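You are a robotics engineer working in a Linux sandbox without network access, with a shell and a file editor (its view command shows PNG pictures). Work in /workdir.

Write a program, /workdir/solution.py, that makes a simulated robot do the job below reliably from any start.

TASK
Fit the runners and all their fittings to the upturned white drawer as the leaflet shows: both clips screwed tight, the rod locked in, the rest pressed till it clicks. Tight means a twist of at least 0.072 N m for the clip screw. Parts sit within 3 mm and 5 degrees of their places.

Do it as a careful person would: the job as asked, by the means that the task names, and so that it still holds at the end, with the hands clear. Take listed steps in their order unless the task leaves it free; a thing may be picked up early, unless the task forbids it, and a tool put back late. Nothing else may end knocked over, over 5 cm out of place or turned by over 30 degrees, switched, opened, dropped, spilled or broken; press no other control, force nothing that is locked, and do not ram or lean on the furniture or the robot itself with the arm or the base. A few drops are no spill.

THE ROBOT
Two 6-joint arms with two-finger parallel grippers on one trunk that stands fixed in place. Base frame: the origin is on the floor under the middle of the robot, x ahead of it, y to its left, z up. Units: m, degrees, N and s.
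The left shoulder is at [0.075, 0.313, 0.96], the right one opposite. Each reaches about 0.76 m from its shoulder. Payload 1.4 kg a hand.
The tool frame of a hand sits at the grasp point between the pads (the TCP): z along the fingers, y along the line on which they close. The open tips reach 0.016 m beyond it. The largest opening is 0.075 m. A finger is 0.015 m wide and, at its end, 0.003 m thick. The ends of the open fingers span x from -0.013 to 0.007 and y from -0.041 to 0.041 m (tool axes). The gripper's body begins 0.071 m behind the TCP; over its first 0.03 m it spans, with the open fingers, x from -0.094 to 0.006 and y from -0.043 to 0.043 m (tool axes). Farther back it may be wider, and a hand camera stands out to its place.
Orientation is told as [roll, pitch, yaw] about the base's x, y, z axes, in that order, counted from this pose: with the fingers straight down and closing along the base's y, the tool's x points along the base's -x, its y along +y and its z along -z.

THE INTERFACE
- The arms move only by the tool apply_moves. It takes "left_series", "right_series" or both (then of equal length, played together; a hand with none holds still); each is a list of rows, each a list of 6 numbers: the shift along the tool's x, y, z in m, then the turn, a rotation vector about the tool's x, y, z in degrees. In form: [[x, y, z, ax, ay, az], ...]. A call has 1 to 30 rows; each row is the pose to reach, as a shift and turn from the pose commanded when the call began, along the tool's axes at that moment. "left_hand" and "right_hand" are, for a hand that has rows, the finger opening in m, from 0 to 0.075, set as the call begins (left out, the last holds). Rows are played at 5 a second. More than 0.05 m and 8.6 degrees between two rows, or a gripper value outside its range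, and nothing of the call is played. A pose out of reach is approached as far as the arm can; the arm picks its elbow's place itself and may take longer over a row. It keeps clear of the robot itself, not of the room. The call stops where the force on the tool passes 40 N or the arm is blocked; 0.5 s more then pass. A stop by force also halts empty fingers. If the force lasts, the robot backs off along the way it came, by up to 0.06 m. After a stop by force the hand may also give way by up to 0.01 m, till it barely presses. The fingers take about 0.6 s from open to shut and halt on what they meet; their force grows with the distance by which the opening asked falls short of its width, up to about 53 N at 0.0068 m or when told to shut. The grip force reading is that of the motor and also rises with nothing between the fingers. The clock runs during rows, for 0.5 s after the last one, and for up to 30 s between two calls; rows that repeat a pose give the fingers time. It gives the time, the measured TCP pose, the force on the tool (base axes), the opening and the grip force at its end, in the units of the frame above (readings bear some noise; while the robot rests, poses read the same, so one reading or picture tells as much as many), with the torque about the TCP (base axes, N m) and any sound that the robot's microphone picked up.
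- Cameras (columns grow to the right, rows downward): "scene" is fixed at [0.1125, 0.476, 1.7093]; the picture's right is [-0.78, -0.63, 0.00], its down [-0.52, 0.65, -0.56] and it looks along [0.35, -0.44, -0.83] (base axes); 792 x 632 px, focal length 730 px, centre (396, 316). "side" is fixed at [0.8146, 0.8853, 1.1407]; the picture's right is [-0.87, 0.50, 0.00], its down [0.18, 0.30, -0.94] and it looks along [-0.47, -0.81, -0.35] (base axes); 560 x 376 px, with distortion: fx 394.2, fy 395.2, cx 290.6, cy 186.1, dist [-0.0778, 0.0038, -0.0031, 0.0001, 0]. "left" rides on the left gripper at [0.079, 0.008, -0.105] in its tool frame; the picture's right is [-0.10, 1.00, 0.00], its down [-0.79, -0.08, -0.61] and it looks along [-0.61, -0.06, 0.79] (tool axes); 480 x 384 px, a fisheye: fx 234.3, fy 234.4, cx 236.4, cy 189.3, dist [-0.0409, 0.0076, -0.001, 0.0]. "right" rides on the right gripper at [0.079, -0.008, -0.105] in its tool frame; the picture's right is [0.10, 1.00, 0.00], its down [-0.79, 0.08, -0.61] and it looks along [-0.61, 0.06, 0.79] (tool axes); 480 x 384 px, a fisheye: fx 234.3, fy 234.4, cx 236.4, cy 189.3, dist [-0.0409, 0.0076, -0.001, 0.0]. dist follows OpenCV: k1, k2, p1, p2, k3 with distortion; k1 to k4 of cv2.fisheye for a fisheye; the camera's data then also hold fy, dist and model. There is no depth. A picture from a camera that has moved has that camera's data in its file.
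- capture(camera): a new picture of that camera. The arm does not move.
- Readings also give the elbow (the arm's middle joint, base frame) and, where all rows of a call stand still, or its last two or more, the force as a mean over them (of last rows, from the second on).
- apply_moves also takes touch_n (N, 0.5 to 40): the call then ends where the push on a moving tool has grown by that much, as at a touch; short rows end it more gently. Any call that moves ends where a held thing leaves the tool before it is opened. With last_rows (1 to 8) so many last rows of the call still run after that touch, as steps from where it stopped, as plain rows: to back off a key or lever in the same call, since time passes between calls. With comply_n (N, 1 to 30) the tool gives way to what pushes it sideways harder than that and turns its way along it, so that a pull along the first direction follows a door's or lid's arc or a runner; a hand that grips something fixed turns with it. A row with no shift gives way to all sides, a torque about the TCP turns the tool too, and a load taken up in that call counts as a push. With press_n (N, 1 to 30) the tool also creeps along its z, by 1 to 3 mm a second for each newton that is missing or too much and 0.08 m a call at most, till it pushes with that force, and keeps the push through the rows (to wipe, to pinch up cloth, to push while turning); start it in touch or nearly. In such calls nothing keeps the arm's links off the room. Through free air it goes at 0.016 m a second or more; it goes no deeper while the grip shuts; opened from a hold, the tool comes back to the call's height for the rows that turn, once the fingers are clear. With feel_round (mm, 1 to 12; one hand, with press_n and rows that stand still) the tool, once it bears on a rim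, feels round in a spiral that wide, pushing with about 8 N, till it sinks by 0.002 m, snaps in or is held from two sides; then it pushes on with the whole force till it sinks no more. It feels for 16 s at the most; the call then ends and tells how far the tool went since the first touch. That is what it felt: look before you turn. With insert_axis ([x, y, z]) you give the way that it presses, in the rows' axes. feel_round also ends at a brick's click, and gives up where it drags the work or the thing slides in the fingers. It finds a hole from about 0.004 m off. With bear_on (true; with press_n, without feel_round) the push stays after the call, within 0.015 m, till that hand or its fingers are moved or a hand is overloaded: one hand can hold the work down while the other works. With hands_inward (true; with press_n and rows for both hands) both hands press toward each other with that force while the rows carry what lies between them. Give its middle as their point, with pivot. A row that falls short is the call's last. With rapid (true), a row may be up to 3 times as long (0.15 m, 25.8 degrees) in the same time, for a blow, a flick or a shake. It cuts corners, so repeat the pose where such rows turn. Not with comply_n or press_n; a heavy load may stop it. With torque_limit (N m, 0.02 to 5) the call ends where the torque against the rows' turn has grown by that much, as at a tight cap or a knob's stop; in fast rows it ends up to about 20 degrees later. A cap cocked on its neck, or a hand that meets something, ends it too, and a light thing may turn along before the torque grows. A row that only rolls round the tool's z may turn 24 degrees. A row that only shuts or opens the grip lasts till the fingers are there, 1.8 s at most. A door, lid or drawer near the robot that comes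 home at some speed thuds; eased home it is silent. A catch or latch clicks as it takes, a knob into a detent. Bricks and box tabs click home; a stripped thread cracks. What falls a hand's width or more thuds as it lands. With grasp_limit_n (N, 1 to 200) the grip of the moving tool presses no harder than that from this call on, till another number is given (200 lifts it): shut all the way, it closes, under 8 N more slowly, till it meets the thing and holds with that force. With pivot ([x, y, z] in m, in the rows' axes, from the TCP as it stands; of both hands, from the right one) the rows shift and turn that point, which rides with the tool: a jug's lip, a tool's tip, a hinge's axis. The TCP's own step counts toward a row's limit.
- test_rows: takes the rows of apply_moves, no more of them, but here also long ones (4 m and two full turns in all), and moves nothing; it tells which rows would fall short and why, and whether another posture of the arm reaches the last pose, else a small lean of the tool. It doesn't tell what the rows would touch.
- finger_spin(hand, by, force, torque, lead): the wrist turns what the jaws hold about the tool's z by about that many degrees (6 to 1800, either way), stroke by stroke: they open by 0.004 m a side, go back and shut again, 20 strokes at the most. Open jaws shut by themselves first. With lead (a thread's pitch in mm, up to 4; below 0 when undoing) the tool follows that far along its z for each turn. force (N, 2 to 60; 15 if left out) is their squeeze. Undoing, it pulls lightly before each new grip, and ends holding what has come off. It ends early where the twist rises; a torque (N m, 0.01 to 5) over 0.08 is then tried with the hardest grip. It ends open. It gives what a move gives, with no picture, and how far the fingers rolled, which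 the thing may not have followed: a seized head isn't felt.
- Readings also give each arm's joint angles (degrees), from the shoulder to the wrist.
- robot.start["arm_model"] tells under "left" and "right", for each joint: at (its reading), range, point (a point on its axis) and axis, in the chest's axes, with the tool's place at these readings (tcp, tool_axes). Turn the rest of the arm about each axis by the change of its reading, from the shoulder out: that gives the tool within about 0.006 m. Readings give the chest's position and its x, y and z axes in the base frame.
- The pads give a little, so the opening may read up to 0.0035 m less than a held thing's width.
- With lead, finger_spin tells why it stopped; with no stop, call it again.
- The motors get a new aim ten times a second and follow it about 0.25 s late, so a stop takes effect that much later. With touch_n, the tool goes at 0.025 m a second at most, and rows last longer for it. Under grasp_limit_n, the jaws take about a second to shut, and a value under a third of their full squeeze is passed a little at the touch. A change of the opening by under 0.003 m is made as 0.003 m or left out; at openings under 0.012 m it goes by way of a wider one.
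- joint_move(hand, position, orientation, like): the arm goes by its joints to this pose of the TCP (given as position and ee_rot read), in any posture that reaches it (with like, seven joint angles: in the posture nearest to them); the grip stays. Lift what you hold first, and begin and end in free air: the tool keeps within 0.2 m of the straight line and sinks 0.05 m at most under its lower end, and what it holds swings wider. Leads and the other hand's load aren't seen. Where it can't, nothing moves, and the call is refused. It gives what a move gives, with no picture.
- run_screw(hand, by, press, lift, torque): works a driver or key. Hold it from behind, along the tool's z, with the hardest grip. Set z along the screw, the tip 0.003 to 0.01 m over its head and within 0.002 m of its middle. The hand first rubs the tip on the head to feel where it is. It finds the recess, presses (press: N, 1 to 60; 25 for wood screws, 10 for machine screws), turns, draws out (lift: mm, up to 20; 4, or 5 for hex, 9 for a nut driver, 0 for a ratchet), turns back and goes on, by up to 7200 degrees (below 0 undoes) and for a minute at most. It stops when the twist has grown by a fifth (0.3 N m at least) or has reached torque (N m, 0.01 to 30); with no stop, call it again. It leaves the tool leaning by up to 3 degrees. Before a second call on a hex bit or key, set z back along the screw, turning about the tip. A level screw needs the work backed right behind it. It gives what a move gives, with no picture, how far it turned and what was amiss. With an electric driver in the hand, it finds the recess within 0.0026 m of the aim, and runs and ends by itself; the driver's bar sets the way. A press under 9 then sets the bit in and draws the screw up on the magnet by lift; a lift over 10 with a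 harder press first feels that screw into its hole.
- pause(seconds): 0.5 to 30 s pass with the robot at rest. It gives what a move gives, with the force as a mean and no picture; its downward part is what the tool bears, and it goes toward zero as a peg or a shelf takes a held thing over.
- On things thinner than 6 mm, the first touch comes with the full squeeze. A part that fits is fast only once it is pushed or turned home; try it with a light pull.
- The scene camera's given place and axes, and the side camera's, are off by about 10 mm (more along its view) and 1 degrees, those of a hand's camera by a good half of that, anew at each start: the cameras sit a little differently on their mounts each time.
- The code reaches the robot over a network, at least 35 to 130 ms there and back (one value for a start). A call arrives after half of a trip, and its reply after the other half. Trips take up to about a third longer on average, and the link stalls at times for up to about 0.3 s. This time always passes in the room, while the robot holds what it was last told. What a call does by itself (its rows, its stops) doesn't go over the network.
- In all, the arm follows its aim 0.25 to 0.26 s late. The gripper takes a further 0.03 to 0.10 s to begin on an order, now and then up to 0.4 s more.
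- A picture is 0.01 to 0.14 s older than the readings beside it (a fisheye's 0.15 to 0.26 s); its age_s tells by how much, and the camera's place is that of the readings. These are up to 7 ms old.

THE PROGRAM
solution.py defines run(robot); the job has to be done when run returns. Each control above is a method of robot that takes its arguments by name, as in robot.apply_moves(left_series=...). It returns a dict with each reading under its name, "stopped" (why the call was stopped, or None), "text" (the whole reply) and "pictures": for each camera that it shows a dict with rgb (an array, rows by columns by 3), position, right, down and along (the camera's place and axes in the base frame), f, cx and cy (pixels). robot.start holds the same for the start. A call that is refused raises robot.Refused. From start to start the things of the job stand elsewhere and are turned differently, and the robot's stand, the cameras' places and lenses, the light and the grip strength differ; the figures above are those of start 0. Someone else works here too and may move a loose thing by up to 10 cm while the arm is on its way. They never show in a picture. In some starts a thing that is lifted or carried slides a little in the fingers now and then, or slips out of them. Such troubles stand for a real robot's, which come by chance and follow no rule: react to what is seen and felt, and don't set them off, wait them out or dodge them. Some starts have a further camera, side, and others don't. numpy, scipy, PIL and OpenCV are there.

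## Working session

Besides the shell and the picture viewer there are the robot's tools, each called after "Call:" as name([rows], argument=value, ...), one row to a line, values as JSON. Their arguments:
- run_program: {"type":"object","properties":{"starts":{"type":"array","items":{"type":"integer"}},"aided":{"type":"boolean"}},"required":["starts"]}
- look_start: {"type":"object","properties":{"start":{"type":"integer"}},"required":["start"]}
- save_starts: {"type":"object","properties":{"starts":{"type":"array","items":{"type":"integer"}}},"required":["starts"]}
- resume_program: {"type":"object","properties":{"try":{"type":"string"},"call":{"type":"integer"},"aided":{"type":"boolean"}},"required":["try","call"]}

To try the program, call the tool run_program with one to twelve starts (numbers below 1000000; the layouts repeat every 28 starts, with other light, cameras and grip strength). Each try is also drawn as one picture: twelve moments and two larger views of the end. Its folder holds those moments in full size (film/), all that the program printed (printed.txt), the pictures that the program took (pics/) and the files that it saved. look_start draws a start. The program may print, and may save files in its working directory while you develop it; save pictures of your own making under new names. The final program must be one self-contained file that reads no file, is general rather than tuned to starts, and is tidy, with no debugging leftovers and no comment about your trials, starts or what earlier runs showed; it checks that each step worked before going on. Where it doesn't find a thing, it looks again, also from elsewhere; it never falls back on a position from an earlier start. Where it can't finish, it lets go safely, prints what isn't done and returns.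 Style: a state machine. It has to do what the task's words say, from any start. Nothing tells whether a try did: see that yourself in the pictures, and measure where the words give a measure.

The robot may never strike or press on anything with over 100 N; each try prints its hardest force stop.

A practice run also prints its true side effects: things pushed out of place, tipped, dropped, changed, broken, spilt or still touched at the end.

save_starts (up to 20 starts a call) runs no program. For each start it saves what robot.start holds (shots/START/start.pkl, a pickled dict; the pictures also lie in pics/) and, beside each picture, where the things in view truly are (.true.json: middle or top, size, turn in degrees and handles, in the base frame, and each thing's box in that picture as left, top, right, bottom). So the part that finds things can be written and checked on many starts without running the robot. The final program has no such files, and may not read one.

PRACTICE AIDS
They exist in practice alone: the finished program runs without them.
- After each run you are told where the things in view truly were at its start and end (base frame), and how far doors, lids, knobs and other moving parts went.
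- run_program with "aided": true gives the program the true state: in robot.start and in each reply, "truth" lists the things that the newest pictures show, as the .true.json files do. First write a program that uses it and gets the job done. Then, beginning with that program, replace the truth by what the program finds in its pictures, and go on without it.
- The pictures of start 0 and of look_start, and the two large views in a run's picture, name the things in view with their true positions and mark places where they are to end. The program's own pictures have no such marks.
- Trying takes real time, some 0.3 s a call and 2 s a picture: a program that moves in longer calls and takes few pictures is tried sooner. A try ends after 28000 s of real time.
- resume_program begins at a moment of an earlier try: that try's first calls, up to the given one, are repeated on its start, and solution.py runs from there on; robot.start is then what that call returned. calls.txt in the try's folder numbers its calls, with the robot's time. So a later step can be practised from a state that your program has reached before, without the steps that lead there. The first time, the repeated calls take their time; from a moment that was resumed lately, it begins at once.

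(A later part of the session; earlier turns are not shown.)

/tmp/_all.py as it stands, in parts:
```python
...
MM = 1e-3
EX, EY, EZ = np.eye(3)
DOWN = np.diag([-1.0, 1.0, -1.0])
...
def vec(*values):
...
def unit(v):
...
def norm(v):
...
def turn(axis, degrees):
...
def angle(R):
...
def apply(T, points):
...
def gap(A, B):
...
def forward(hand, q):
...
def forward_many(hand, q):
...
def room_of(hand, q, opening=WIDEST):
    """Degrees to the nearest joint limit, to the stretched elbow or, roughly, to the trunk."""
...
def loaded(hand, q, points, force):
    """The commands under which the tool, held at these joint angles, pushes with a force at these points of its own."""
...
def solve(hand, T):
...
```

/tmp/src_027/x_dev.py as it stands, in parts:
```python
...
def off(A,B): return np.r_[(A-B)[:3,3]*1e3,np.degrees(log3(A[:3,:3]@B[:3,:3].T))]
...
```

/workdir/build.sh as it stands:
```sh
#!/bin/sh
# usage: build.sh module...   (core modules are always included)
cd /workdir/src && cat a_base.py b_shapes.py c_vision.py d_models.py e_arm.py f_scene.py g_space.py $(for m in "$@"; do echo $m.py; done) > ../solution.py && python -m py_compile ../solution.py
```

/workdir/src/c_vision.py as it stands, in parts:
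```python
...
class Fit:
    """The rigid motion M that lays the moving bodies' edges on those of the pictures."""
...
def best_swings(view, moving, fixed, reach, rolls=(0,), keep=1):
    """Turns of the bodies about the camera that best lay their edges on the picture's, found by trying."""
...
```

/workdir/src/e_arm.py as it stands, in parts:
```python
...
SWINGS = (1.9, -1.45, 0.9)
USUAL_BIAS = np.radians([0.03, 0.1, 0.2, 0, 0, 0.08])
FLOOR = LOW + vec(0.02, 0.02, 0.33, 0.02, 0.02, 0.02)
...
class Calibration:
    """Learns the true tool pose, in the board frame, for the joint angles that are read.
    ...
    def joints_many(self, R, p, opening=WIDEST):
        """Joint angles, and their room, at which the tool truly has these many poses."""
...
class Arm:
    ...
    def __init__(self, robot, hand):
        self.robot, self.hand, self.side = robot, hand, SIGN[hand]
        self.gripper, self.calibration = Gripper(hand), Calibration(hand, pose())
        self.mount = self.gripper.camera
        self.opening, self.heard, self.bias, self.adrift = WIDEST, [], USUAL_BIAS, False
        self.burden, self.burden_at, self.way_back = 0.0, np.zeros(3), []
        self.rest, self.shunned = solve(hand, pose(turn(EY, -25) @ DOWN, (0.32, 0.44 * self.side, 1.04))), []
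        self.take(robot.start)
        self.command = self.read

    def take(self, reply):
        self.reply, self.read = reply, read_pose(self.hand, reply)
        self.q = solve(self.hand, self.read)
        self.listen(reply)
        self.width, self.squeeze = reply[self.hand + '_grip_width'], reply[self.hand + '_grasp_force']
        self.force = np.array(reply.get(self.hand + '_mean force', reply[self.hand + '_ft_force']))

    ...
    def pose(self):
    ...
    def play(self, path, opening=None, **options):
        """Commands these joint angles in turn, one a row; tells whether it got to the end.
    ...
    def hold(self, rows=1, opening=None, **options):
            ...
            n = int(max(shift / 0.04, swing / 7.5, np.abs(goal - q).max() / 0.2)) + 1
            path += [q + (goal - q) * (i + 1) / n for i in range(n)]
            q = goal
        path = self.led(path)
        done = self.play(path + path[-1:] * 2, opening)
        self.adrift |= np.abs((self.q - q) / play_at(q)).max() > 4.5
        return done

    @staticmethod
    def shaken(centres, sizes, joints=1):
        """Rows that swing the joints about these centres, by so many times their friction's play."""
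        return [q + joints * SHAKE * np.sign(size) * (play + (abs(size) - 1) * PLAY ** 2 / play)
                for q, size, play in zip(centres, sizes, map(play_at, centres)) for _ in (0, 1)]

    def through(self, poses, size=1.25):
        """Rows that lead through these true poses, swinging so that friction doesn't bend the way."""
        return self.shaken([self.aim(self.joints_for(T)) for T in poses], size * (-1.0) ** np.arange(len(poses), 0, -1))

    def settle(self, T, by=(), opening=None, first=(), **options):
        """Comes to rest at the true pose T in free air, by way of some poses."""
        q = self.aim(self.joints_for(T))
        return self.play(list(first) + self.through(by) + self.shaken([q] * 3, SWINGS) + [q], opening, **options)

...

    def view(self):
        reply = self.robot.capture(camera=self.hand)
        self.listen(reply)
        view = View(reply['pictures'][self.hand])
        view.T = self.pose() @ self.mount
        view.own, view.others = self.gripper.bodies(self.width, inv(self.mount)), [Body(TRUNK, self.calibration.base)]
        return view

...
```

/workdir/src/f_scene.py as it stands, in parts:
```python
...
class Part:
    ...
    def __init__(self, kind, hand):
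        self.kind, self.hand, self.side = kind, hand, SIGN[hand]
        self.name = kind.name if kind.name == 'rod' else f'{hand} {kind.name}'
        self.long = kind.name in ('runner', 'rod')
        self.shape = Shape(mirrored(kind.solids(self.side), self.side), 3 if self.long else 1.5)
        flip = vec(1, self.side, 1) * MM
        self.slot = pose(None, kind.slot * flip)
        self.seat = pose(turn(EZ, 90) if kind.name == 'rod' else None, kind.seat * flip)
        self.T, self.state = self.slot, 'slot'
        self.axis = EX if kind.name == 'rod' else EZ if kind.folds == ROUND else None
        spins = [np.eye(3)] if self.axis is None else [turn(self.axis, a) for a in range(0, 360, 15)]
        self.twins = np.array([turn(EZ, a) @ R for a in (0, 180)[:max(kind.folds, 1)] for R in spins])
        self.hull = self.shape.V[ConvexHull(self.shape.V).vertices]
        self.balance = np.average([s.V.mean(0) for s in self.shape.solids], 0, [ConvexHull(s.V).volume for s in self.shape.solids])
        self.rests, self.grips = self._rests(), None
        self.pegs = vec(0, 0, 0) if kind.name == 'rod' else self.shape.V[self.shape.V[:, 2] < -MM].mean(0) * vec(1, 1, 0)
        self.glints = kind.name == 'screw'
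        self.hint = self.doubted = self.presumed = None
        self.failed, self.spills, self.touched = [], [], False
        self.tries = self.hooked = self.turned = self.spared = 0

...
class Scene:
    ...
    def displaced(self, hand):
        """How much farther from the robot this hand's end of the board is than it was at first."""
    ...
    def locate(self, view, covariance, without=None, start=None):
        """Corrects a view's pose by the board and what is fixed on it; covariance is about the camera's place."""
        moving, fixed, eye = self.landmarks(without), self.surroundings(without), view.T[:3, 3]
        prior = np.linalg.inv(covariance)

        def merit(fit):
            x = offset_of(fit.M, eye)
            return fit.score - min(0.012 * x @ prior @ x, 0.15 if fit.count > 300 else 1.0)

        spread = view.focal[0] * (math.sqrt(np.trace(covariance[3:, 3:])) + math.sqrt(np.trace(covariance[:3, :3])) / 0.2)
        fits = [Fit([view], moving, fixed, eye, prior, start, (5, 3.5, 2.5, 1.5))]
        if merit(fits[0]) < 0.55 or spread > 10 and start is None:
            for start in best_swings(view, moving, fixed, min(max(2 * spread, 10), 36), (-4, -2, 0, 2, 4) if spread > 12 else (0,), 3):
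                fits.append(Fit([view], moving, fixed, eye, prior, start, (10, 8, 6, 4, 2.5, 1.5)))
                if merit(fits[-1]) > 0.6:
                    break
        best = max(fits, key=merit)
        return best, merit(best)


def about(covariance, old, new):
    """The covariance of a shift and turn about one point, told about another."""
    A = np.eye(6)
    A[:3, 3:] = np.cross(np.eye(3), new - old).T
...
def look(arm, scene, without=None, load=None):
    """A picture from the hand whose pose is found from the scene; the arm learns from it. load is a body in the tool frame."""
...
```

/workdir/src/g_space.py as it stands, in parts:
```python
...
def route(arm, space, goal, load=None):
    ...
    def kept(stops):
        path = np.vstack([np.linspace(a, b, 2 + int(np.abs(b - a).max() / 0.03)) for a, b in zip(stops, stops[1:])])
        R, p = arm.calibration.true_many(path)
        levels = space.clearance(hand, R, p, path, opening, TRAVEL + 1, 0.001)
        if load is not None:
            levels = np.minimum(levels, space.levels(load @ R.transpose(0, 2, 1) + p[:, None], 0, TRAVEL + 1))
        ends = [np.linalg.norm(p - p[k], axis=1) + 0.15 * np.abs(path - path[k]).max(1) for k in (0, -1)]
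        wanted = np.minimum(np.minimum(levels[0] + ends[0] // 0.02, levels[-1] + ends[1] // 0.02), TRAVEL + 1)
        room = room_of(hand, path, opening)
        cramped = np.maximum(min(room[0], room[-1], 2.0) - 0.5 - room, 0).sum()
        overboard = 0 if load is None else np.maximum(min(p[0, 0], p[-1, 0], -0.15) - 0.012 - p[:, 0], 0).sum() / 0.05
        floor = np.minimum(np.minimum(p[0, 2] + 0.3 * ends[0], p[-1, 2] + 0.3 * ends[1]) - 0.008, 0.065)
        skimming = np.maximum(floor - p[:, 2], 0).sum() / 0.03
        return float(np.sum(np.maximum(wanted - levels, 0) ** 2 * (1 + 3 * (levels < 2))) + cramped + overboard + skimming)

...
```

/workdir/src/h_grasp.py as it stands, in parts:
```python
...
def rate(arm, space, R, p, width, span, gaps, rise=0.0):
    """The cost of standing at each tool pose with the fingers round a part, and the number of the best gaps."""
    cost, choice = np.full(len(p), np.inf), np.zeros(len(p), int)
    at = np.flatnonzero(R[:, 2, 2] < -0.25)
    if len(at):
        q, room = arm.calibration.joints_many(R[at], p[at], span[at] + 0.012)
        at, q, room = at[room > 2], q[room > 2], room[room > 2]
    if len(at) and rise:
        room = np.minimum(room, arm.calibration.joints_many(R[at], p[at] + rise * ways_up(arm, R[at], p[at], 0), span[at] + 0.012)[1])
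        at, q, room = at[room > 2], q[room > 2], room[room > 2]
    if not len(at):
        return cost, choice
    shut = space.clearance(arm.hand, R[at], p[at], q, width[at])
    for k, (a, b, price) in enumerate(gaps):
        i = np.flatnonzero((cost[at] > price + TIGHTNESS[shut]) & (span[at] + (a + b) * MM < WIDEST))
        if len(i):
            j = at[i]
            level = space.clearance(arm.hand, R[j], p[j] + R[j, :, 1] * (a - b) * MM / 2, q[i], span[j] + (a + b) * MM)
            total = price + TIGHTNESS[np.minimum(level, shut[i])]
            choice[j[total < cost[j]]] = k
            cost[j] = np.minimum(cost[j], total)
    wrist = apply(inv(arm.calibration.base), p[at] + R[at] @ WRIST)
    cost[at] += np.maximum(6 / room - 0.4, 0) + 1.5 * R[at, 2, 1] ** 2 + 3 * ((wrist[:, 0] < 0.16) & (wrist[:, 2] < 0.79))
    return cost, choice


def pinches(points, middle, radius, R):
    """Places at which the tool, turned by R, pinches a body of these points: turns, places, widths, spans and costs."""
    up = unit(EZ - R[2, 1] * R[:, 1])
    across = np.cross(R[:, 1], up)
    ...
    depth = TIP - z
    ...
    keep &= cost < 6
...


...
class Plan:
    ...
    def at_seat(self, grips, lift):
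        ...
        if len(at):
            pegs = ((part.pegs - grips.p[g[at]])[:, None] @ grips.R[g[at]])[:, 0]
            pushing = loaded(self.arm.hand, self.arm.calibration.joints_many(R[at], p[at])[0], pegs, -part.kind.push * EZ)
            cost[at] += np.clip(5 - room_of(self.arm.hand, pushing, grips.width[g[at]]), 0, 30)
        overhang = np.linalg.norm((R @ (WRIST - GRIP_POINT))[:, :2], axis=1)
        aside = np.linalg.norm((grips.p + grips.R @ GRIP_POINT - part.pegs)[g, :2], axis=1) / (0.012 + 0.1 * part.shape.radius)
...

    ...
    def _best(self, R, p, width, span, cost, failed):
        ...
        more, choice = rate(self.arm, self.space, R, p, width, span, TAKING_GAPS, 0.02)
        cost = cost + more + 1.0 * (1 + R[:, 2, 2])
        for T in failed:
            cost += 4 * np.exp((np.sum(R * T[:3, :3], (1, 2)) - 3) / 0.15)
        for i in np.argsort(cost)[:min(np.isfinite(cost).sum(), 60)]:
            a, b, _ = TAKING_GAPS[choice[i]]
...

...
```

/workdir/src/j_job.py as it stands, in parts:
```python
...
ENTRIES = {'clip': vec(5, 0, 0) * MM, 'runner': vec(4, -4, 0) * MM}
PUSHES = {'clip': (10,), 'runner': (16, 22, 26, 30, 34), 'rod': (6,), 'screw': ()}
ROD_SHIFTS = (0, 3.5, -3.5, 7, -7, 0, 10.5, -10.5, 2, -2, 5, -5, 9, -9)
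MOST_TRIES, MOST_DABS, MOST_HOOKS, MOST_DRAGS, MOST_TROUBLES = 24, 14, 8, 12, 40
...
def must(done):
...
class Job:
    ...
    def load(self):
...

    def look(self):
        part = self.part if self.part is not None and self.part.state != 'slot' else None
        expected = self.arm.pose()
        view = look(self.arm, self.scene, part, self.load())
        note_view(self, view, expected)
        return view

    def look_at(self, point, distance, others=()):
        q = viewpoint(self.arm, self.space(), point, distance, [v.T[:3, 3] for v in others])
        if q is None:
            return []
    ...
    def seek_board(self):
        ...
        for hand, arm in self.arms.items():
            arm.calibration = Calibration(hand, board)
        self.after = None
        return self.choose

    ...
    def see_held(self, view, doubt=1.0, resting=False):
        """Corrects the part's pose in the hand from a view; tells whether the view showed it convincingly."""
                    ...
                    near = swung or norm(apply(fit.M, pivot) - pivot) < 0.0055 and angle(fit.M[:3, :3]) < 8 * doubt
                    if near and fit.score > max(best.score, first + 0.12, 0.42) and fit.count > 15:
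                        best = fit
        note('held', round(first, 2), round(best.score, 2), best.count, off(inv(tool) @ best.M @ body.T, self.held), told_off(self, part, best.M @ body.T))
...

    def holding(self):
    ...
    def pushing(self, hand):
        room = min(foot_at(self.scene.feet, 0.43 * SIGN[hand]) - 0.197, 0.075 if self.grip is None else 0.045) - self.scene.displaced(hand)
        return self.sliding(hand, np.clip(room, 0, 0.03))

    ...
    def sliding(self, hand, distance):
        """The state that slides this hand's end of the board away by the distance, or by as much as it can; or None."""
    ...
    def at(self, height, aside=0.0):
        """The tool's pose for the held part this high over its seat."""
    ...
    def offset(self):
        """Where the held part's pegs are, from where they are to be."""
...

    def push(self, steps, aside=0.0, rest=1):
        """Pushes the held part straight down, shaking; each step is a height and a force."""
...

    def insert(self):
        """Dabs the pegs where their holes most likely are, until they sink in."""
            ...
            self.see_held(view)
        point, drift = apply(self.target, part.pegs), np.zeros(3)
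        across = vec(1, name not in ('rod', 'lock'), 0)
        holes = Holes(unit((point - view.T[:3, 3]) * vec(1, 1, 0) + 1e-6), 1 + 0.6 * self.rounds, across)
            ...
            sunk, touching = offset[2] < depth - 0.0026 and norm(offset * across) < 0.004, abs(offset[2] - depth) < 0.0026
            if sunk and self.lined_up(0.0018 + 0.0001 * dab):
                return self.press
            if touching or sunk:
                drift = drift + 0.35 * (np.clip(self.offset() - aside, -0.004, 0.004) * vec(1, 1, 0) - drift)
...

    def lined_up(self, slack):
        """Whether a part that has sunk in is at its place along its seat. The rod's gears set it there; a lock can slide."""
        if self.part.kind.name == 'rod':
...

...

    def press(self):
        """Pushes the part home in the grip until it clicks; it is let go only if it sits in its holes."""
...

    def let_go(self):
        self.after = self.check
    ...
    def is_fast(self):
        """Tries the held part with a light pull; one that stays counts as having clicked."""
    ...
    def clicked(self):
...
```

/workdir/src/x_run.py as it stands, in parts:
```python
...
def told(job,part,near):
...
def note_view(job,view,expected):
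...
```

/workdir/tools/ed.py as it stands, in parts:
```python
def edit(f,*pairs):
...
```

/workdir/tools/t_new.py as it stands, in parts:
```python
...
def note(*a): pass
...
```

```bash
cd /workdir && sed -n 580,600p src/j_job.py && cat tools/ed.py && grep -n "Kind(" src/d_models.py | head -20 && cat src/x_all.py && cat src/x_run.py && grep -h " dab " runs/034_start446/log.txt | tail -45 | cut -c1-190
```

```text
        note_board(self, M)
        return self.choose

    def draw(self):
        """Draws a part nearer along the table, with the shut fingertips."""
        part, middle, poses = self.part, self.part.body().centre(), self.stroke
        self.use('left' if middle[1] > 0 else 'right')
        part.hooked += 1
        note('hook', len(poses), att(poses[0]), (apply(poses[0], TIP * EZ) - middle) * 1e3)
        arm, start = self.arm, poses[0]
        heights = self.hover(start, 0.0, 0.02)
        self.look()
        self.reach(raised(start, heights[0], self.way_up(start)), close=0.002)
        self.lose(middle + 0.7 * (poses[-1] - start)[:3, 3])
        part.failed = []
        must(arm.play(arm.through([raised(start, h, self.way_up(start)) for h in heights] + poses[:1] + poses + poses[-2:-4:-1])))
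        note('hooked', arm.miss(poses[-3]) * 1e3, told(self, part, part.hint))
        self.rise(0.035)
        return self.choose

    def restore(self):
def edit(f,*pairs):
    s=open('/workdir/src/'+f).read()
    for a,b in pairs:
        if isinstance(a,tuple):
            i=s.index(a[0]);j=s.index(a[1],i) if a[1] else len(s);s=s[:i]+b+s[j:]
        else:
            assert s.count(a)==1,(f,a,s.count(a));s=s.replace(a,b)
    open('/workdir/src/'+f,'w').write(s)
75:    Kind('clip', clip_solids, vec(-115, 285, BOARD_TOP), CLIP_AT, 6, 1, push=10),
76:    Kind('screw', screw_solids, vec(-135, 345, BOARD_TOP + 8), CLIP_TOP + vec(-12, 0, 0), 18, ROUND, 5, push=3),
77:    Kind('wheel', wheel_solids, vec(-80, 345, BOARD_TOP), CLIP_TOP + vec(12, 12, 0), 7, ROUND),
78:    Kind('lever', lever_solids, vec(-31, 285, BOARD_TOP), CLIP_TOP + vec(13, -14, 0), 7, 1),
79:    Kind('runner', runner_solids, vec(0, 212, BOARD_TOP), RUNNER_AT, 6, 1, weight=1.3, push=28),
80:    Kind('damper', damper_solids, vec(76, 275, BOARD_TOP), RUNNER_TOP + vec(6, 0, 0), 6, 1),
81:    Kind('buffer', buffer_solids, vec(-25, 345, BOARD_TOP), RUNNER_TOP + vec(-100, 0, 0), 7, ROUND),
82:    Kind('bearing', bearing_solids, vec(40, 330, BOARD_TOP), RUNNER_TOP + vec(94, 0, 0), 6, 2),
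83:    Kind('rod', rod_solids, vec(0, 395, 36), RUNNER_TOP * vec(1, 0, 1) + vec(94, 0, 12), 14, 2, weight=0.8, push=6),
84:    Kind('lock', lock_solids, vec(105, 330, BOARD_TOP), RUNNER_TOP + vec(94, 0, 22), 5, 2))}
LIMIT=4200
def DEV(job): pass

def fmt(a):
    if isinstance(a,(float,np.floating)): return f'{a:.4g}'
    if isinstance(a,np.ndarray): return '['+' '.join(f'{x:.1f}' for x in a.ravel())+']'
    if isinstance(a,(tuple,list)): return '('+' '.join(map(fmt,a))+')'
    return str(a)
SPY=None
HOST=dict(clip='',screw='clip',wheel='clip',lever='clip',runner='',damper='runner',buffer='runner',bearing='runner',rod='bearing',lock='bearing')
def note(*a): log(f'{SPY.t:5.0f} '+' '.join(map(fmt,a)))
def truths():
    B=inv(BOARD);return [dict(t,centre=apply(B,t['centre'])) for t in SPY.truth]
def truth_of(job,part,near):
    if not SPY.truth or BOARD is None: return None
    L=[t for t in truths() if NAMES[part.kind.name] in t['name']]
    if not L: return None
    t=min(L,key=lambda t:norm(t['centre']-near))
    return t if norm(t['centre']-near)<0.12 else None
def told(job,part,near):
    t=truth_of(job,part,near)
    return '' if t is None else 'TRUE'+fmt((t['centre']*1e3,t['yaw'],t['tilt']))
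def told_off(job,part,T):
    c=part.body(T).centre();t=truth_of(job,part,c)
    return f'tilt {between(T[:3,2],EZ):.0f}'+('' if t is None else f"/{t['tilt']} ERR"+fmt((c-t['centre'])*1e3))
def note_board(job,M):
    global BOARD
    if BOARD is not None:
        SPY.capture(camera='scene');A,B=[],[]
        for p in job.scene.parts:
            if p.state in('slot','home'):
                c=p.body().centre();guess=apply(BOARD0@inv(job.scene.table.T),c)
                L=[t['centre'] for t in SPY.truth if NAMES[p.kind.name] in t['name'] and norm(t['centre']-guess)<0.03]
                if len(L)==1: A.append(c[:2]);B.append(L[0][:2])
        if len(A)>2:
            A,B=np.array(A),np.array(B);a,b=A-A.mean(0),B-B.mean(0);R=turn(EZ,math.degrees(math.atan2((a[:,0]*b[:,1]-a[:,1]*b[:,0]).sum(),(a*b).sum())))
            BOARD=pose(R,np.r_[B.mean(0)-R[:2,:2]@A.mean(0),.72])
    ends=lambda T:vec(*[apply(T,HANDLE_Y*s*EY)[0] for s in(1,-1)],T[1,3])*1e3
    note('moved',ends(inv(job.scene.table.T)),'' if BOARD is None else ('TRUE',ends(inv(BOARD0)@BOARD)),'corr',off(M,np.eye(4)))
VIEWS=open('views.pk','wb')
def note_view(job,view,expected):
    SPY.pics+=1
    d=keep(view,hand=job.arm.hand,n=SPY.pics,call=SPY.n,tool=view.tool,held=job.held,part=job.part and job.part.name,parts=[(p.state,p.T) for p in job.scene.parts],q=job.arm.q,mount=job.arm.mount,base=job.arm.calibration.base,table=job.scene.table.T,feet=dict(job.scene.feet));del d['rgb']
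    pickle.dump(d,VIEWS);VIEWS.flush();note(f'  view {SPY.pics} #{SPY.n}',round(view.score,2),off(view.tool,expected))
def att(T): return f"lean{between(T[:3,2],-EZ):.0f}{'c' if T[2,0]<-0.05 else 'f'} cz{T[2,1]:.1f}"
def note_part(job): note('==',job.part.name,job.part.state,job.part.tries,f'#{SPY.n}',job.part.body().centre()*1e3,f'tilt {between(job.part.T[:3,2],EZ):.0f}')
def note_take(job,t):
    if t is None: return note('take NONE')
    G=inv(t.held);note(f'take {t.plan.arm.hand[0].upper()} {t.strain:.1f}/{t.cost:.1f} w{t.width*1e3:.0f} o{t.opening*1e3:.0f}',att(t.tool),'tip',apply(G,(0,0,TIP))*1e3,'c',G[:3,1],'ROUGH'*t.rough)
def note_leave(job,L): note('leave',L and (L[1],att(L[0]@inv(job.held)),L[0][:3,3]*1e3,f'tilt {between(L[0][:3,2],EZ):.0f}'))
def run(robot):
    global SPY,BOARD,BOARD0
    SPY=robot=Spy(robot);BOARD=BOARD0=true_board(robot) if robot.start.get('truth') else None
    job=Job(robot);DEV(job);state,troubles=job.park,0;skipped=[];late=False
    while troubles<25:
        if state is None: break
        if state==job.restore:
            p=next((p for p in job.order if p.state!='home'),None)
            if p is not None and p.tries>MOST_TRIES and robot.t<LIMIT:
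                skipped.append(p);note('GIVE UP',p.name)
                job.order=[o for o in job.order if o is not p and not(HOST[o.kind.name]==p.kind.name and p.hand in(o.hand,'left' if o.kind.name=='rod' else ''))];state=job.choose
        if robot.t>LIMIT and job.held is None and state==job.choose and not late:
            note('TIME');late=True;skipped+=job.order;job.order=[];job.unsurveyed=[]
        if robot.t>LIMIT+400: break
        try: state=state()
        except Exception as e:
            note('TROUBLE',state.__name__,repr(e)[:100],traceback.format_exc()[-700:] if not isinstance(e,Trouble) else [f.name for f in traceback.extract_tb(e.__traceback__)][1:-1]);state=job.recover;troubles+=1+4*(not isinstance(e,Trouble))
    note('END',stamp(robot))
    print('left:',[p.name for p in skipped+job.order if p.state!='home'],'troubles',troubles,stamp(robot)[:40])
 1273 dab [0.0 0.0 0.0] [-0.8 -1.4 0.5 0.3 0.4 -0.0] TRUE([-96.0 113.0 112.0] 136 2)
 1318 dab [0.0 0.0 0.0] [-0.1 1.1 0.4 0.2 0.5 -0.3] 
 1406 dab [0.0 0.0 0.0] [1.8 -1.4 7.2 0.0 -0.3 -0.1] TRUE([-95.0 -114.0 112.0] -55 2)
 1411 dab [-0.6 0.5 0.0] [0.8 -0.9 7.1 -0.2 0.2 0.2] TRUE([-96.0 -114.0 112.0] -55 2)
 1416 dab [-1.2 1.0 0.0] [1.0 -0.1 7.2 0.2 0.2 0.3] TRUE([-95.0 -114.0 112.0] -55 2)
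 1422 dab [-1.9 1.1 0.0] [0.8 -0.7 7.0 0.0 -0.1 0.1] TRUE([-96.0 -114.0 112.0] -55 2)
 1427 dab [-2.3 1.5 0.0] [0.5 -0.1 7.3 -0.1 -0.2 0.0] TRUE([-96.0 -114.0 112.0] -55 2)
 1432 dab [-2.9 1.6 0.0] [0.4 -0.1 7.2 -0.3 -0.5 -0.2] TRUE([-96.0 -114.0 112.0] -55 3)
 1437 dab [-3.3 2.0 0.0] [-0.2 0.2 7.3 0.0 0.0 -0.0] TRUE([-96.0 -114.0 112.0] -55 2)
 1442 dab [-3.7 2.1 0.0] [3.3 4.0 11.9 0.6 -0.8 -3.1] TRUE([-92.0 -110.0 117.0] -58 2)
 1460 dab [-1.0 0.5 0.0] [0.4 -0.7 7.5 -0.4 -0.1 0.1] TRUE([-96.0 -114.0 112.0] -55 3)
 1466 dab [-1.7 0.9 0.0] [0.4 -0.0 7.2 -1.2 -0.5 3.4] TRUE([-96.0 -114.0 112.0] -52 3)
 1471 dab [-2.3 1.1 0.0] [0.5 -0.6 7.2 -1.4 -1.1 0.0] TRUE([-96.0 -114.0 112.0] -55 4)
 1476 dab [-2.9 1.5 0.0] [-0.5 -0.1 7.3 -1.1 -0.6 -3.2] TRUE([-96.0 -114.0 112.0] -58 3)
 1481 dab [-3.2 1.9 0.0] [-0.4 0.9 12.1 -0.6 -1.0 0.1] TRUE([-97.0 -112.0 117.0] -55 3)
 1490 dab [-3.2 1.9 0.0] [-1.2 2.6 12.0 -1.0 -1.0 3.6] TRUE([-97.0 -111.0 117.0] -51 4)
 1503 dab [0.0 0.0 0.0] [0.0 0.1 7.5 -0.6 -0.3 0.1] TRUE([-96.0 -114.0 112.0] -55 3)
 1508 dab [1.0 -0.5 0.0] [0.8 -0.6 7.1 -0.5 -0.5 0.0] TRUE([-95.0 -114.0 112.0] -55 3)
 1513 dab [-1.2 0.5 0.0] [0.4 -0.2 7.0 -0.8 -0.3 0.0] TRUE([-96.0 -114.0 112.0] -55 3)
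 1519 dab [-1.8 0.8 0.0] [-0.1 -0.5 7.2 -0.5 -0.4 0.1] TRUE([-96.0 -114.0 112.0] -55 3)
 1524 dab [-2.2 1.4 0.0] [-0.2 0.0 7.4 -0.3 -0.7 0.0] TRUE([-96.0 -114.0 112.0] -55 3)
 1529 dab [-2.8 1.6 0.0] [-0.7 0.2 7.0 -0.6 -0.6 -0.0] TRUE([-96.0 -114.0 112.0] -55 3)
 1534 dab [-3.3 1.8 0.0] [0.3 0.3 7.4 -0.7 -0.9 0.1] TRUE([-96.0 -114.0 112.0] -55 4)
 1539 dab [-4.0 2.0 0.0] [0.5 3.4 12.0 -0.5 -1.2 -3.1] TRUE([-95.0 -110.0 117.0] -58 4)
 1549 dab [-4.0 2.0 0.0] [-1.7 2.3 11.9 -0.5 -1.0 0.4] TRUE([-98.0 -111.0 117.0] -55 3)
 1558 dab [-4.0 2.0 0.0] [-2.3 2.4 12.3 -1.1 -1.4 3.5] TRUE([-99.0 -111.0 117.0] -51 4)
 1568 dab [-4.0 2.0 0.0] [-1.9 2.0 10.0 -0.4 -0.5 -0.1] TRUE([-100.0 -109.0 116.0] -57 33)
 1578 dab [-4.0 2.0 0.0] [-2.7 1.7 10.4 -0.2 -0.3 -3.4] TRUE([-102.0 -109.0 116.0] -60 33)
 1587 dab [-4.0 2.0 0.0] [-1.0 1.2 10.8 -0.1 -0.5 0.1] TRUE([-100.0 -109.0 116.0] -56 32)
 1596 dab [-4.0 2.0 0.0] [-1.7 1.1 10.8 -0.3 -0.4 3.6] TRUE([-101.0 -110.0 116.0] -53 32)
 1650 dab [0.0 0.0 0.0] [0.4 -0.2 1.8 -0.7 0.5 -0.0] TRUE([-96.0 -114.0 113.0] 35 4)
 1691 dab [0.0 0.0 0.0] [0.8 -0.2 1.7 -0.2 -0.1 -0.4] 
 1819 dab [0.0 0.0 0.0] [-0.1 -1.2 1.0 -0.4 -0.1 -0.0] TRUE([98.0 114.0 116.0] -90 1)
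 1864 dab [0.0 0.0 0.0] [1.5 -4.6 15.2 -1.4 0.3 -0.2] TRUE([100.0 -3.0 135.0] -90 5)
 1875 dab [-0.5 4.9 0.0] [1.0 1.6 -0.4 0.1 -0.1 -0.2] TRUE([98.0 1.0 119.0] -90 5)
 1895 dab [0.0 0.0 0.0] [6.1 -3.6 18.7 -0.3 -2.1 -0.2] TRUE([105.0 -7.0 136.0] -90 6)
 1913 dab [0.0 3.5 0.0] [-1.2 1.7 13.6 -1.2 0.4 -0.3] TRUE([98.0 -2.0 132.0] -90 5)
 1925 dab [0.4 -2.9 -0.0] [-0.3 -3.9 13.5 -1.7 0.6 0.2] TRUE([98.0 -9.0 131.0] -90 5)
 1937 dab [0.5 7.7 0.0] [1.0 6.6 4.8 0.8 -0.6 0.1] TRUE([98.0 1.0 120.0] -90 4)
 2012 dab [0.0 0.0 0.0] [-1.3 -0.6 4.2 -0.2 0.3 0.1] 
 2017 dab [0.7 0.2 0.0] [2.8 0.8 4.2 1.0 -0.2 0.4] 
 2024 dab [-0.2 -0.1 0.0] [0.4 -1.2 1.8 0.2 -0.1 -0.2] 
 2064 dab [0.0 0.0 0.0] [-27.1 4.4 1.2 -7.7 -27.0 0.4] TRUE([66.0 120.0 131.0] -91 18)
 2173 dab [0.0 0.0 0.0] [-1.2 0.3 4.0 0.2 0.5 0.0] TRUE([95.0 115.0 136.0] -90 3)
 2181 dab [0.7 -0.1 0.0] [3.0 -0.8 1.4 -0.5 -0.1 -0.1] TRUE([99.0 114.0 132.0] -90 3)
```

```bash
cd /workdir && grep -h -B0 " push " runs/03[2-4]_*/log.txt | awk '{print $3}' | sort | uniq -c; grep -n "TABLE_HEIGHT =" src/*.py; grep -n "TABLE_HEIGHT" src/d_models.py | head -3
python - <<'E'
import sys; sys.path.insert(0,'tools')
from ed import edit
edit('j_job.py',
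("PUSHES = {'clip': (10,), 'runner': (16, 22, 26, 30, 34), 'rod': (6,), 'screw': ()}\n",
 "PUSHES = {'clip': (10, 10), 'rod': (6, 6), 'screw': (3, 3)}\n"),
("""        view = look(self.arm, self.scene, part, self.load())
        note_view(self, view, expected)
        return view
""","""        view = look(self.arm, self.scene, part, self.load())
        note_view(self, view, expected)
        if (view.score <= 0.4 or gap(view.tool, expected)[0] > 0.005) and self.arm.hold(2):
            view = look(self.arm, self.scene, part, self.load())
            note_view(self, view, expected)
        return view
"""),
("""    def look(self):
        part =""","""    def look(self):
        \"\"\"A picture from the hand; one that fits the scene badly, or puts the hand well off its place, is taken again.\"\"\"
        part ="""),
("""            arm.calibration = Calibration(hand, board)
""","""            arm.calibration = Calibration(hand, board)
            arm.rest_at(max(REST_Y * arm.side, board[1, 3] - 0.47))
"""),
("""                    if near and fit.score > max(best.score, first + 0.12, 0.42) and fit.count > 15:
""","""                    gain = 0.35 if angle(fit.M[:3, :3]) > 10 else 0.12
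                    if near and fit.score > max(best.score, first + gain, 0.42) and fit.count > 15:
"""),
(("    def push(self, steps","    def insert(self)"),'''    def push(self, steps, aside=0.0, way=-EZ, rest=1):
        """Pushes the held part down, shaking; each step is a height and a force."""
        arm, point = self.arm, apply(self.target, self.part.pegs) + aside
        path = [arm.pushing(self.at(height, aside), force * way, point) for height, force in steps]
        return arm.play(arm.shaken(path, 1.15 * (-1.0) ** np.arange(len(path), 0, -1)) + path[-1:] * rest)

'''),
("""        point, drift = apply(self.target, part.pegs), np.zeros(3)
""","""        point, drift, dabs = apply(self.target, part.pegs), np.zeros(3), []
"""),
("""            if sunk and self.lined_up(0.0018 + 0.0001 * dab):
                return self.press
""","""            dabs = dabs + [(aside, offset)] if touching and across[1] else []
            if self.clicked() or self.caught(dabs[-5:]) or sunk and self.lined_up(0.0018 + 0.0001 * dab):
                return self.press
"""),
("""    def lined_up(self, slack):
""","""    @staticmethod
    def caught(dabs):
        \"\"\"Whether the part stayed in one place over these dabs although it was sent elsewhere, as it does in its hole.\"\"\"
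        return len(dabs) > 4 and norm(dabs[-1][0] - dabs[0][0]) > 0.0024 and norm(np.ptp([went for _, went in dabs], axis=0)) < 0.0014

    def lined_up(self, slack):
"""),
(("    def press(self):","    def let_go(self):"),'''    def ramp(self):
        """The way to push the held part home, and the forces to try. The command must not run too far ahead of the soft arm,
        nor too fast; an arm that is stretched out gives less if it pushes somewhat aslant."""
        T, point = self.at(0), apply(self.target, self.part.pegs)
        give = self.arm.give(T, -EZ, point)
        way = -EZ - np.clip((norm(give) - 0.006) / 0.008, 0, 0.3) * unit(give * vec(1, 1, 0))
        give = norm(self.arm.give(T, way, point))
        first, last = np.minimum(PUSHES.get(self.part.kind.name, (17, 32)), vec(0.095, 0.172) / give)
        return way, np.linspace(first, last, 1 + math.ceil((last - first) / min(5, 0.024 / give)))

    def press(self):
        """Pushes the part home in the grip until it clicks; it is let go only if it sits in its holes."""
        part, arm, name, force = self.part, self.arm, self.part.kind.name, 3.0
        if name in ('screw', 'rod'):
            must(self.push([(h, 2) for h in np.linspace(self.offset()[2], part.kind.stands, 6)] + [(part.kind.stands, 3)] * 2))
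        way, goals = self.ramp()
        for goal in goals[goals > force]:
            if self.clicked():
                break
            height = np.clip(self.offset()[2], 0, part.kind.depth)
            done = self.push(zip(np.linspace(height, 0.5 * MM, 5), np.linspace(force, goal, 5)), way=way, rest=2)
            force = goal if done else 0.0
            note('push', goal, off(arm.pose() @ self.held, self.target), arm.force, arm.heard, way * 10, told(self, part, self.target[:3, 3]))
            if not done:
                break
        if force > 3:
            self.push([(max(self.offset()[2], 0), f) for f in np.linspace(force, 4 if name == 'runner' else 1.5, 5)[1:]], way=way)
        self.holding()
        if not self.clicked():
            part.balked += [arm.pose()] * (name not in PUSHES)
            self.see_held(self.look())
            if norm(self.offset() - part.kind.stands * EZ) > 0.0045 or (self.pressed_before or name == 'lock') and not self.is_fast():
                return self.withdraw
        return self.let_go

'''),
("0.075 if self.grip is None else 0.045) - self.scene.displaced(hand)\n        return self.sliding(hand, np.clip(room, 0, 0.03))",
 "0.045 if self.grip and self.grip.strain < 9 else 0.075)\n        return self.sliding(hand, np.clip(room - self.scene.displaced(hand), 0, 0.03))"),
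)
edit('e_arm.py',
("USUAL_BIAS =","REST_Y = 0.44\nUSUAL_BIAS ="),
("""        self.burden, self.burden_at, self.way_back = 0.0, np.zeros(3), []
        self.rest, self.shunned = solve(hand, pose(turn(EY, -25) @ DOWN, (0.32, 0.44 * self.side, 1.04))), []
""","""        self.burden, self.burden_at, self.way_back, self.shunned = 0.0, np.zeros(3), [], []
        self.rest_at(REST_Y * self.side)
"""),
("""    def take(self, reply):
""","""    def rest_at(self, y):
        self.rest = solve(self.hand, pose(turn(EY, -25) @ DOWN, (0.32, y, 1.04)))

    def take(self, reply):
"""),
("""    def view(self):
""","""    def give(self, T, way, point):
        \"\"\"How far the command runs ahead of the tool for each newton of a firm push.\"\"\"
        idle, firm = (forward(self.hand, self.pushing(T, force * way, point))[:3, 3] for force in (0, 20))
        return self.calibration.base[:3, :3] @ (firm - idle) / 20

    def view(self):
"""))
edit('f_scene.py',
("self.failed, self.spills, self.touched = [], [], False","self.failed, self.balked, self.spills, self.touched = [], [], [], False"),
(("        if merit(fits[0]) < 0.55 or spread > 10","        best = max(fits, key=merit)"),
"""        for reach, good in ((min(max(2 * spread, 10), 36), 0.55 if start is not None or spread < 10 else 2), (32, 0.45 * (spread < 13))):
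            turns = (-4, -2, 0, 2, 4) if spread > 12 else (0,)
            for start in best_swings(view, moving, fixed, reach, turns, 3) if max(map(merit, fits)) < good else ():
                fits.append(Fit([view], moving, fixed, eye, prior, start, (10, 8, 6, 4, 2.5, 1.5)))
                if merit(fits[-1]) > 0.6:
                    break
"""))
edit('g_space.py',
("cramped = np.maximum(min(room[0], room[-1], 2.0) - 0.5 - room, 0).sum()","cramped = 3 * np.maximum(min(room[0], room[-1], 2.0) - 0.5 - room, 0).sum()"))
edit('h_grasp.py',
("""    cost[at] += np.maximum(6 / room - 0.4, 0) + 1.5 * R[at, 2, 1] ** 2 + 3 * ((wrist[:, 0] < 0.16) & (wrist[:, 2] < 0.79))
""","""    under = (wrist[:, 0] < 0.165) & (wrist[:, 2] < 0.795)
    cost[at] += np.maximum(6 / room - 0.4, 0) + 1.5 * R[at, 2, 1] ** 2 + under * np.where(np.abs(wrist[:, 1]) < 0.46, 10, 3)
"""),
("""def pinches(points""","""def likeness(R, poses):
    \"\"\"About 1 for each of the poses in which the tool is turned much as in R.\"\"\"
    return sum(np.exp((np.sum(R * T[:3, :3], (1, 2)) - 3) / 0.15) for T in poses)


def pinches(points"""),
("""        cost = cost + more + 1.0 * (1 + R[:, 2, 2])
        for T in failed:
            cost += 4 * np.exp((np.sum(R * T[:3, :3], (1, 2)) - 3) / 0.15)
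""","""        cost = cost + more + 1 + R[:, 2, 2] + 4 * likeness(R, failed)
"""),
("""            pushing = loaded(self.arm.hand, self.arm.calibration.joints_many(R[at], p[at])[0], pegs, -part.kind.push * EZ)
            cost[at] += np.clip(5 - room_of(self.arm.hand, pushing, grips.width[g[at]]), 0, 30)
""","""            hand, q = self.arm.hand, self.arm.calibration.joints_many(R[at], p[at])[0]
            pushing = loaded(hand, q, pegs, -part.kind.push * EZ)
            ahead = np.linalg.norm(forward_many(hand, pushing)[1] - forward_many(hand, q)[1], axis=1)
            cost[at] += np.clip(5 - room_of(hand, pushing, grips.width[g[at]]), 0, 30) + np.clip((ahead - 0.15) / 0.02, 0, 2.5)
            cost[at] += 2.5 * likeness(R[at], part.balked)
"""))
E
grep -n "class Kind" -A14 src/d_models.py; grep -n "def best_swings" -A32 src/c_vision.py
```

```text
    549 
     40 10
     40 16
    336 17
    116 22
      1 26
     14 27
      6 31
     22 6
src/d_models.py:6:TABLE_HEIGHT = 0.72
6:TABLE_HEIGHT = 0.72
64:class Kind:
65-    """A kind of part, as it lies on the left side: its places, how deep it goes in, how many of its turns look the same,
66-    how high it is let go, its weight and the push that it takes."""
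67-
68-    def __init__(self, name, solids, slot, seat, depth, folds, stands=0, weight=0.0, push=24):
69-        self.name, self.solids, self.slot, self.seat, self.weight, self.push = name, solids, slot, seat, weight, push
70-        self.depth, self.folds, self.stands = depth * MM, folds, stands * MM
71-
72-
73-ROUND = 0
74-KINDS = {k.name: k for k in (
75-    Kind('clip', clip_solids, vec(-115, 285, BOARD_TOP), CLIP_AT, 6, 1, push=10),
76-    Kind('screw', screw_solids, vec(-135, 345, BOARD_TOP + 8), CLIP_TOP + vec(-12, 0, 0), 18, ROUND, 5, push=3),
77-    Kind('wheel', wheel_solids, vec(-80, 345, BOARD_TOP), CLIP_TOP + vec(12, 12, 0), 7, ROUND),
78-    Kind('lever', lever_solids, vec(-31, 285, BOARD_TOP), CLIP_TOP + vec(13, -14, 0), 7, 1),
227:def best_swings(view, moving, fixed, reach, rolls=(0,), keep=1):
228-    """Turns of the bodies about the camera that best lay their edges on the picture's, found by trying."""
229-    edges = Edges(view, moving, fixed + view.riders(), 250)
230-    if len(edges) < 8:
231-        return [np.eye(4)]
232-    s = np.arange(-reach, reach + 0.1, 2.0) / view.focal[0]
233-    grid = np.array([[a, b, math.radians(r)] for r in rolls for a in s for b in s])
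234-    _, px, normal = edges.place(np.eye(4))
235-    eye, axes = view.T[:3, 3], view.T[:3, :3]
236-    flow = np.stack([(edges.place(nudge(np.r_[0, 0, 0, 0.01 * axes[:, k]], eye))[1] - px) / 0.01 for k in range(3)], 1)
237-    pure = edges.response(px[:, None] + grid @ flow, normal, 1.4)[1]
238-    total = edges.weight @ (pure ** 2 / (pure ** 2 + (4.0 * view.gain.mean()) ** 2))
239-    swings = []
240-    for _ in range(keep):
241-        best = grid[total.argmax()]
242-        swings.append(nudge(np.r_[0, 0, 0, axes @ best], eye))
243-        total[np.abs(grid - best)[:, :2].max(1) < 5 / view.focal[0]] = -1
244-    return swings
245-
246-
247-def best_moves(view, moving, centre, prior):
248-    """Some motions of the bodies that lay their edges on the picture's, found by trying ever nearer to the best ones."""
249-    edges, rng = Edges(view, moving, [], 120), np.random.default_rng(0)
250-    _, px, normal = edges.place(np.eye(4))
251-    flow = np.stack([(edges.place(nudge(1e-3 * e, centre))[1] - px) / 1e-3 for e in np.eye(6)], 1)
252-    best = np.zeros((1, 6))
253-    for size, sigma in ((1.0, 4), (0.3, 2.5), (0.15, 1.6)):
254-        tried = np.repeat(best, 4000 // len(best), 0) + size * rng.multivariate_normal(np.zeros(6), np.linalg.inv(prior), 4000)
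255-        pure = edges.response(px[:, None] + tried @ flow, normal, sigma)[1]
256-        best = tried[np.argsort(-edges.weight @ (pure ** 2 / (pure ** 2 + (12 / sigma) ** 2)))[:40]]
257-    return [nudge(x, centre) for x in best[:9:4]]
```

```bash
cd /workdir && python - <<'E'
import sys; sys.path.insert(0,'tools')
from ed import edit
edit('f_scene.py',
(("        fits = [Fit([view], moving, fixed, eye, prior, start, (5, 3.5","        best = max(fits, key=merit)"),
"""        fits = [Fit([view], moving, fixed, eye, prior, start, (5, 3.5, 2.5, 1.5))]

        def search(reach):
            for swing in best_swings(view, moving, fixed, reach, (-4, -2, 0, 2, 4) if spread > 12 else (0,), 3):
                fits.append(Fit([view], moving, fixed, eye, prior, swing, (10, 8, 6, 4, 2.5, 1.5)))
                if merit(fits[-1]) > 0.6:
                    break

        if merit(fits[0]) < 0.55 or spread > 10 and start is None:
            search(min(max(2 * spread, 10), 36))
        if max(map(merit, fits)) < 0.45 and spread < 13:
            search(32)
"""))
E
cat > src/x_far.py <<'E'
LIMIT=1100
def DEV(job): job.order=[p for p in job.order if p.kind.name in('runner','bearing','rod','lock')]
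E
sh build.sh i_find h_grasp j_job x_dev x_run x_all && export OMP_NUM_THREADS=1 && (timeout 280 python tools/fake.py 7 2>&1 | tail -15); sh build.sh i_find h_grasp j_job x_dev x_run x_far; python -c "import ast;ast.parse(open('solution.py').read())"
```

```text
left: ['left clip', 'right clip', 'right screw', 'left screw', 'left lever', 'left wheel', 'right lever', 'right wheel', 'right runner', 'left runner', 'left damper', 'left buffer', 'right damper', 'right buffer', 'right bearing', 'left bearing', 'rod', 'right lock', 'left lock'] troubles 0 sim 4274 calls 1795 real 120 cpu 122 rss
7 [('left clip', 'loose'), ('right clip', 'slot'), ('left screw', 'slot'), ('right screw', 'slot'), ('left wheel', 'loose'), ('right wheel', 'slot'), ('left lever', 'slot'), ('right lever', 'slot'), ('left runner', 'slot'), ('right runner', 'slot'), ('left damper', 'slot'), ('right damper', 'slot'), ('left buffer', 'slot'), ('right buffer', 'loose'), ('left bearing', 'loose'), ('right bearing', 'slot'), ('rod', 'slot'), ('left lock', 'slot'), ('right lock', 'slot')]
```

```bash
cd /workdir && cat tools/dev.py | head -60 && sed -n 1,40p tools/t_plan.py
```

```text
import sys,json,glob,pickle,os,time
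def load(*names):
    src=''.join(open(f'/workdir/src/{n}.py').read() for n in names)
    open('/tmp/_all.py','w').write(src)
    g=sys._getframe(1).f_globals
    exec(compile(src,'/tmp/_all.py','exec'),g)
import cv2,numpy as np
np.set_printoptions(precision=4,suppress=True,linewidth=160)
def pic(f):
    p=json.load(open(f[:-4]+'.json')); p['rgb']=cv2.imread(f)[:,:,::-1].copy(); return p
def draw(view,sets,sc=2,agree=None,crop=None,gamma=0.7):
    im=(np.clip(view.rgb/np.percentile(view.rgb,99),0,1)**gamma*255).astype(np.uint8)[:,:,::-1]
    x0,y0=0,0
    if crop is not None:
        x0,y0,S=int(crop[0]-crop[2]//2),int(crop[1]-crop[2]//2),crop[2]
        im=cv2.copyMakeBorder(im,400,400,400,400,0)[y0+400:y0+400+S,x0+400:x0+400+S]
    im=cv2.resize(im,None,fx=sc,fy=sc,interpolation=cv2.INTER_CUBIC)
    for k,px in enumerate(sets):
        for i,p in enumerate(px):
            a=1 if agree is None else agree[k][i]
            q=((p-[x0,y0]+0.5)*sc-0.5)*16
            if abs(q).max()<1e6: cv2.circle(im,(int(q[0]),int(q[1])),12,(0,255,0) if a>0.4 else (255,0,255),-1,cv2.LINE_AA,4)
    return im
def grid(ims,cols,out='/workdir/v/a.png'):
    h=max(i.shape[0] for i in ims);w=max(i.shape[1] for i in ims)
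    M=np.zeros(((len(ims)+cols-1)//cols*h,cols*w,3),np.uint8)
    for k,i in enumerate(ims): M[k//cols*h:k//cols*h+i.shape[0],k%cols*w:k%cols*w+i.shape[1]]=i
    cv2.imwrite(out,M)
def truth(s):
    return json.load(open(f'/workdir/shots/{s}/pics/000_scene.true.json'))['things']
def centre(s):
    t={x['name']:x['centre'] for x in truth(s%28)}
    r=t['right runner']
    return np.array([r[0],r[1]+0.212,0.72])
def views_of(folder):
    """Views saved by a survey, rebuilt."""
    g=sys._getframe(1).f_globals;out=[];G={h:g['Gripper'](h) for h in('left','right')}
    for d in pickle.load(open(folder+'/views.pkl','rb')):
        v=g['View'](dict(rgb=d['rgb'],f=d['focal'][0],fy=d['focal'][1],cx=d['middle'][0],cy=d['middle'][1],dist=d['dist'],model=d['model'],right=[1,0,0],down=[0,1,0],along=[0,0,1],position=[0,0,0]))
        v.T=d['T'];v.own=[g['Body'](b.shape,T) for b,T in zip(G[d['hand']].bodies(0.07),d['own'])];v.tag=d['tag'];v.hand=d['hand'];v.score=d['score'];v.placed=v.score>0.42;out.append(v)
    return out
def logged(folder):
    f=open(folder+'/views.pk','rb');L=[]
    while True:
        try: L.append(pickle.load(f))
        except EOFError: return L
def view_of(folder,n,L=None):
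    """Logged view number n of a run, rebuilt; also its record."""
    g=sys._getframe(1).f_globals;L=L or logged(folder);d=L[n-1]
    files=sorted((f for f in glob.glob(folder+'/pics/*.png') if not os.path.basename(f).startswith('000') and f.endswith(('left.png','right.png'))),key=lambda f:int(os.path.basename(f).split('_')[0]))
    v=g['View'](pic(files[n-1]));v.T=d['T'];v.tool=d['tool'];v.own=[g['Body'](b.shape,T) for b,T in zip(g['Gripper'](d['hand']).bodies(0.07),d['own'])];v.score=d['score']
    if 'base' in d: v.others=[g['Body'](g['TRUNK'],d['base'])]
    return v,d
def scene_of(scene,d):
    for p,(s,T) in zip(scene.parts,d['parts']): p.state,p.T=s,T
    scene.feet=d.get('feet',{'left':(0.29,0),'right':(0.24,0)})
    if 'table' in d: scene.follow(np.linalg.inv(d['table'])@scene.table.T) if 0 else setattr(scene,'table',type(scene.table)(scene.table.shape,d['table'],'table'));scene.ground=sys._getframe(1).f_globals['ground_heights'](d['table'],scene.feet)
    return scene
def outline(view,bodies,fixed=()):
    g=sys._getframe(1).f_globals;e=g['Edges'](view,bodies,list(fixed));return view.project(e.P)
import sys;sys.path.insert(0,'/workdir/tools');from dev import *
load('a_base','b_shapes','c_vision','d_models','e_arm','f_scene','g_space','i_find','h_grasp')
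class FakeArm:
    def __init__(s,hand,board):
        s.hand=hand;s.side=SIGN[hand];s.calibration=Calibration(hand,board);s.gripper=Gripper(hand);s.mount=s.gripper.camera;s.opening=0.03
        s.rest=s.q=solve(hand,pose(DOWN,(0.27,0.42*s.side,0.97)))
ORDER=[(k,h) for ks in(('clip',),('screw',),('lever','wheel'),('runner',),('damper','buffer'),('bearing',),('rod',),('lock',)) for h in SIGN for k in ks if (k,h)!=('rod','right')]
def att(T):
    z=T[:3,2];return f"lean{between(z,-EZ):.0f}{'c' if T[2,0]<-0.05 else 'f'} cz{T[2,1]:.1f}"
if __name__=='__main__':
    scene=Scene();ground=ground_heights(np.eye(4))
    for p in scene.parts:
        if p.hand=='left':
            t0=time.time();p.grips=g=Grips.of(p);print(p.name,len(g),f'{time.time()-t0:.1f}s',np.unique((g.width*1e3).round()),np.percentile(g.cost,[0,25,50,90]).round(1),[(round(between(d,-EZ)),round(m)) for d,m in p.rests])
    for bx,by in((.353,-.015),(.453,.035),(.503,-.115),(.553,-.065)):
        board=pose(None,(bx,by,.72));arm=FakeArm('left',board);print(bx,by)
        for p in scene.parts: p.state,p.T='slot',p.slot
        for k,h in ORDER:
            p=scene.part(k,h)
            if h=='left':
                t0=time.time();space=Space(ground,scene.landmarks(p)+[scene.driver]);t1=time.time();P=Plan(arm,p,space);t=P.take()
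                if t is None: print('  ',k,'NONE')
                else:
                    L=P.leave(t.held,t.width);G=inv(t.held);print('  ',k,f'{t.cost:.1f} w{t.width*1e3:.0f} o{t.opening*1e3:.0f}',att(t.tool),'tip',(apply(G,(0,0,TIP))*1e3).round(),'c',G[:3,1].round(),L and (L[1],att(L[0]@G)),f'{t1-t0:.1f} {time.time()-t1:.1f}s')
            p.state,p.T='home',p.seat
```

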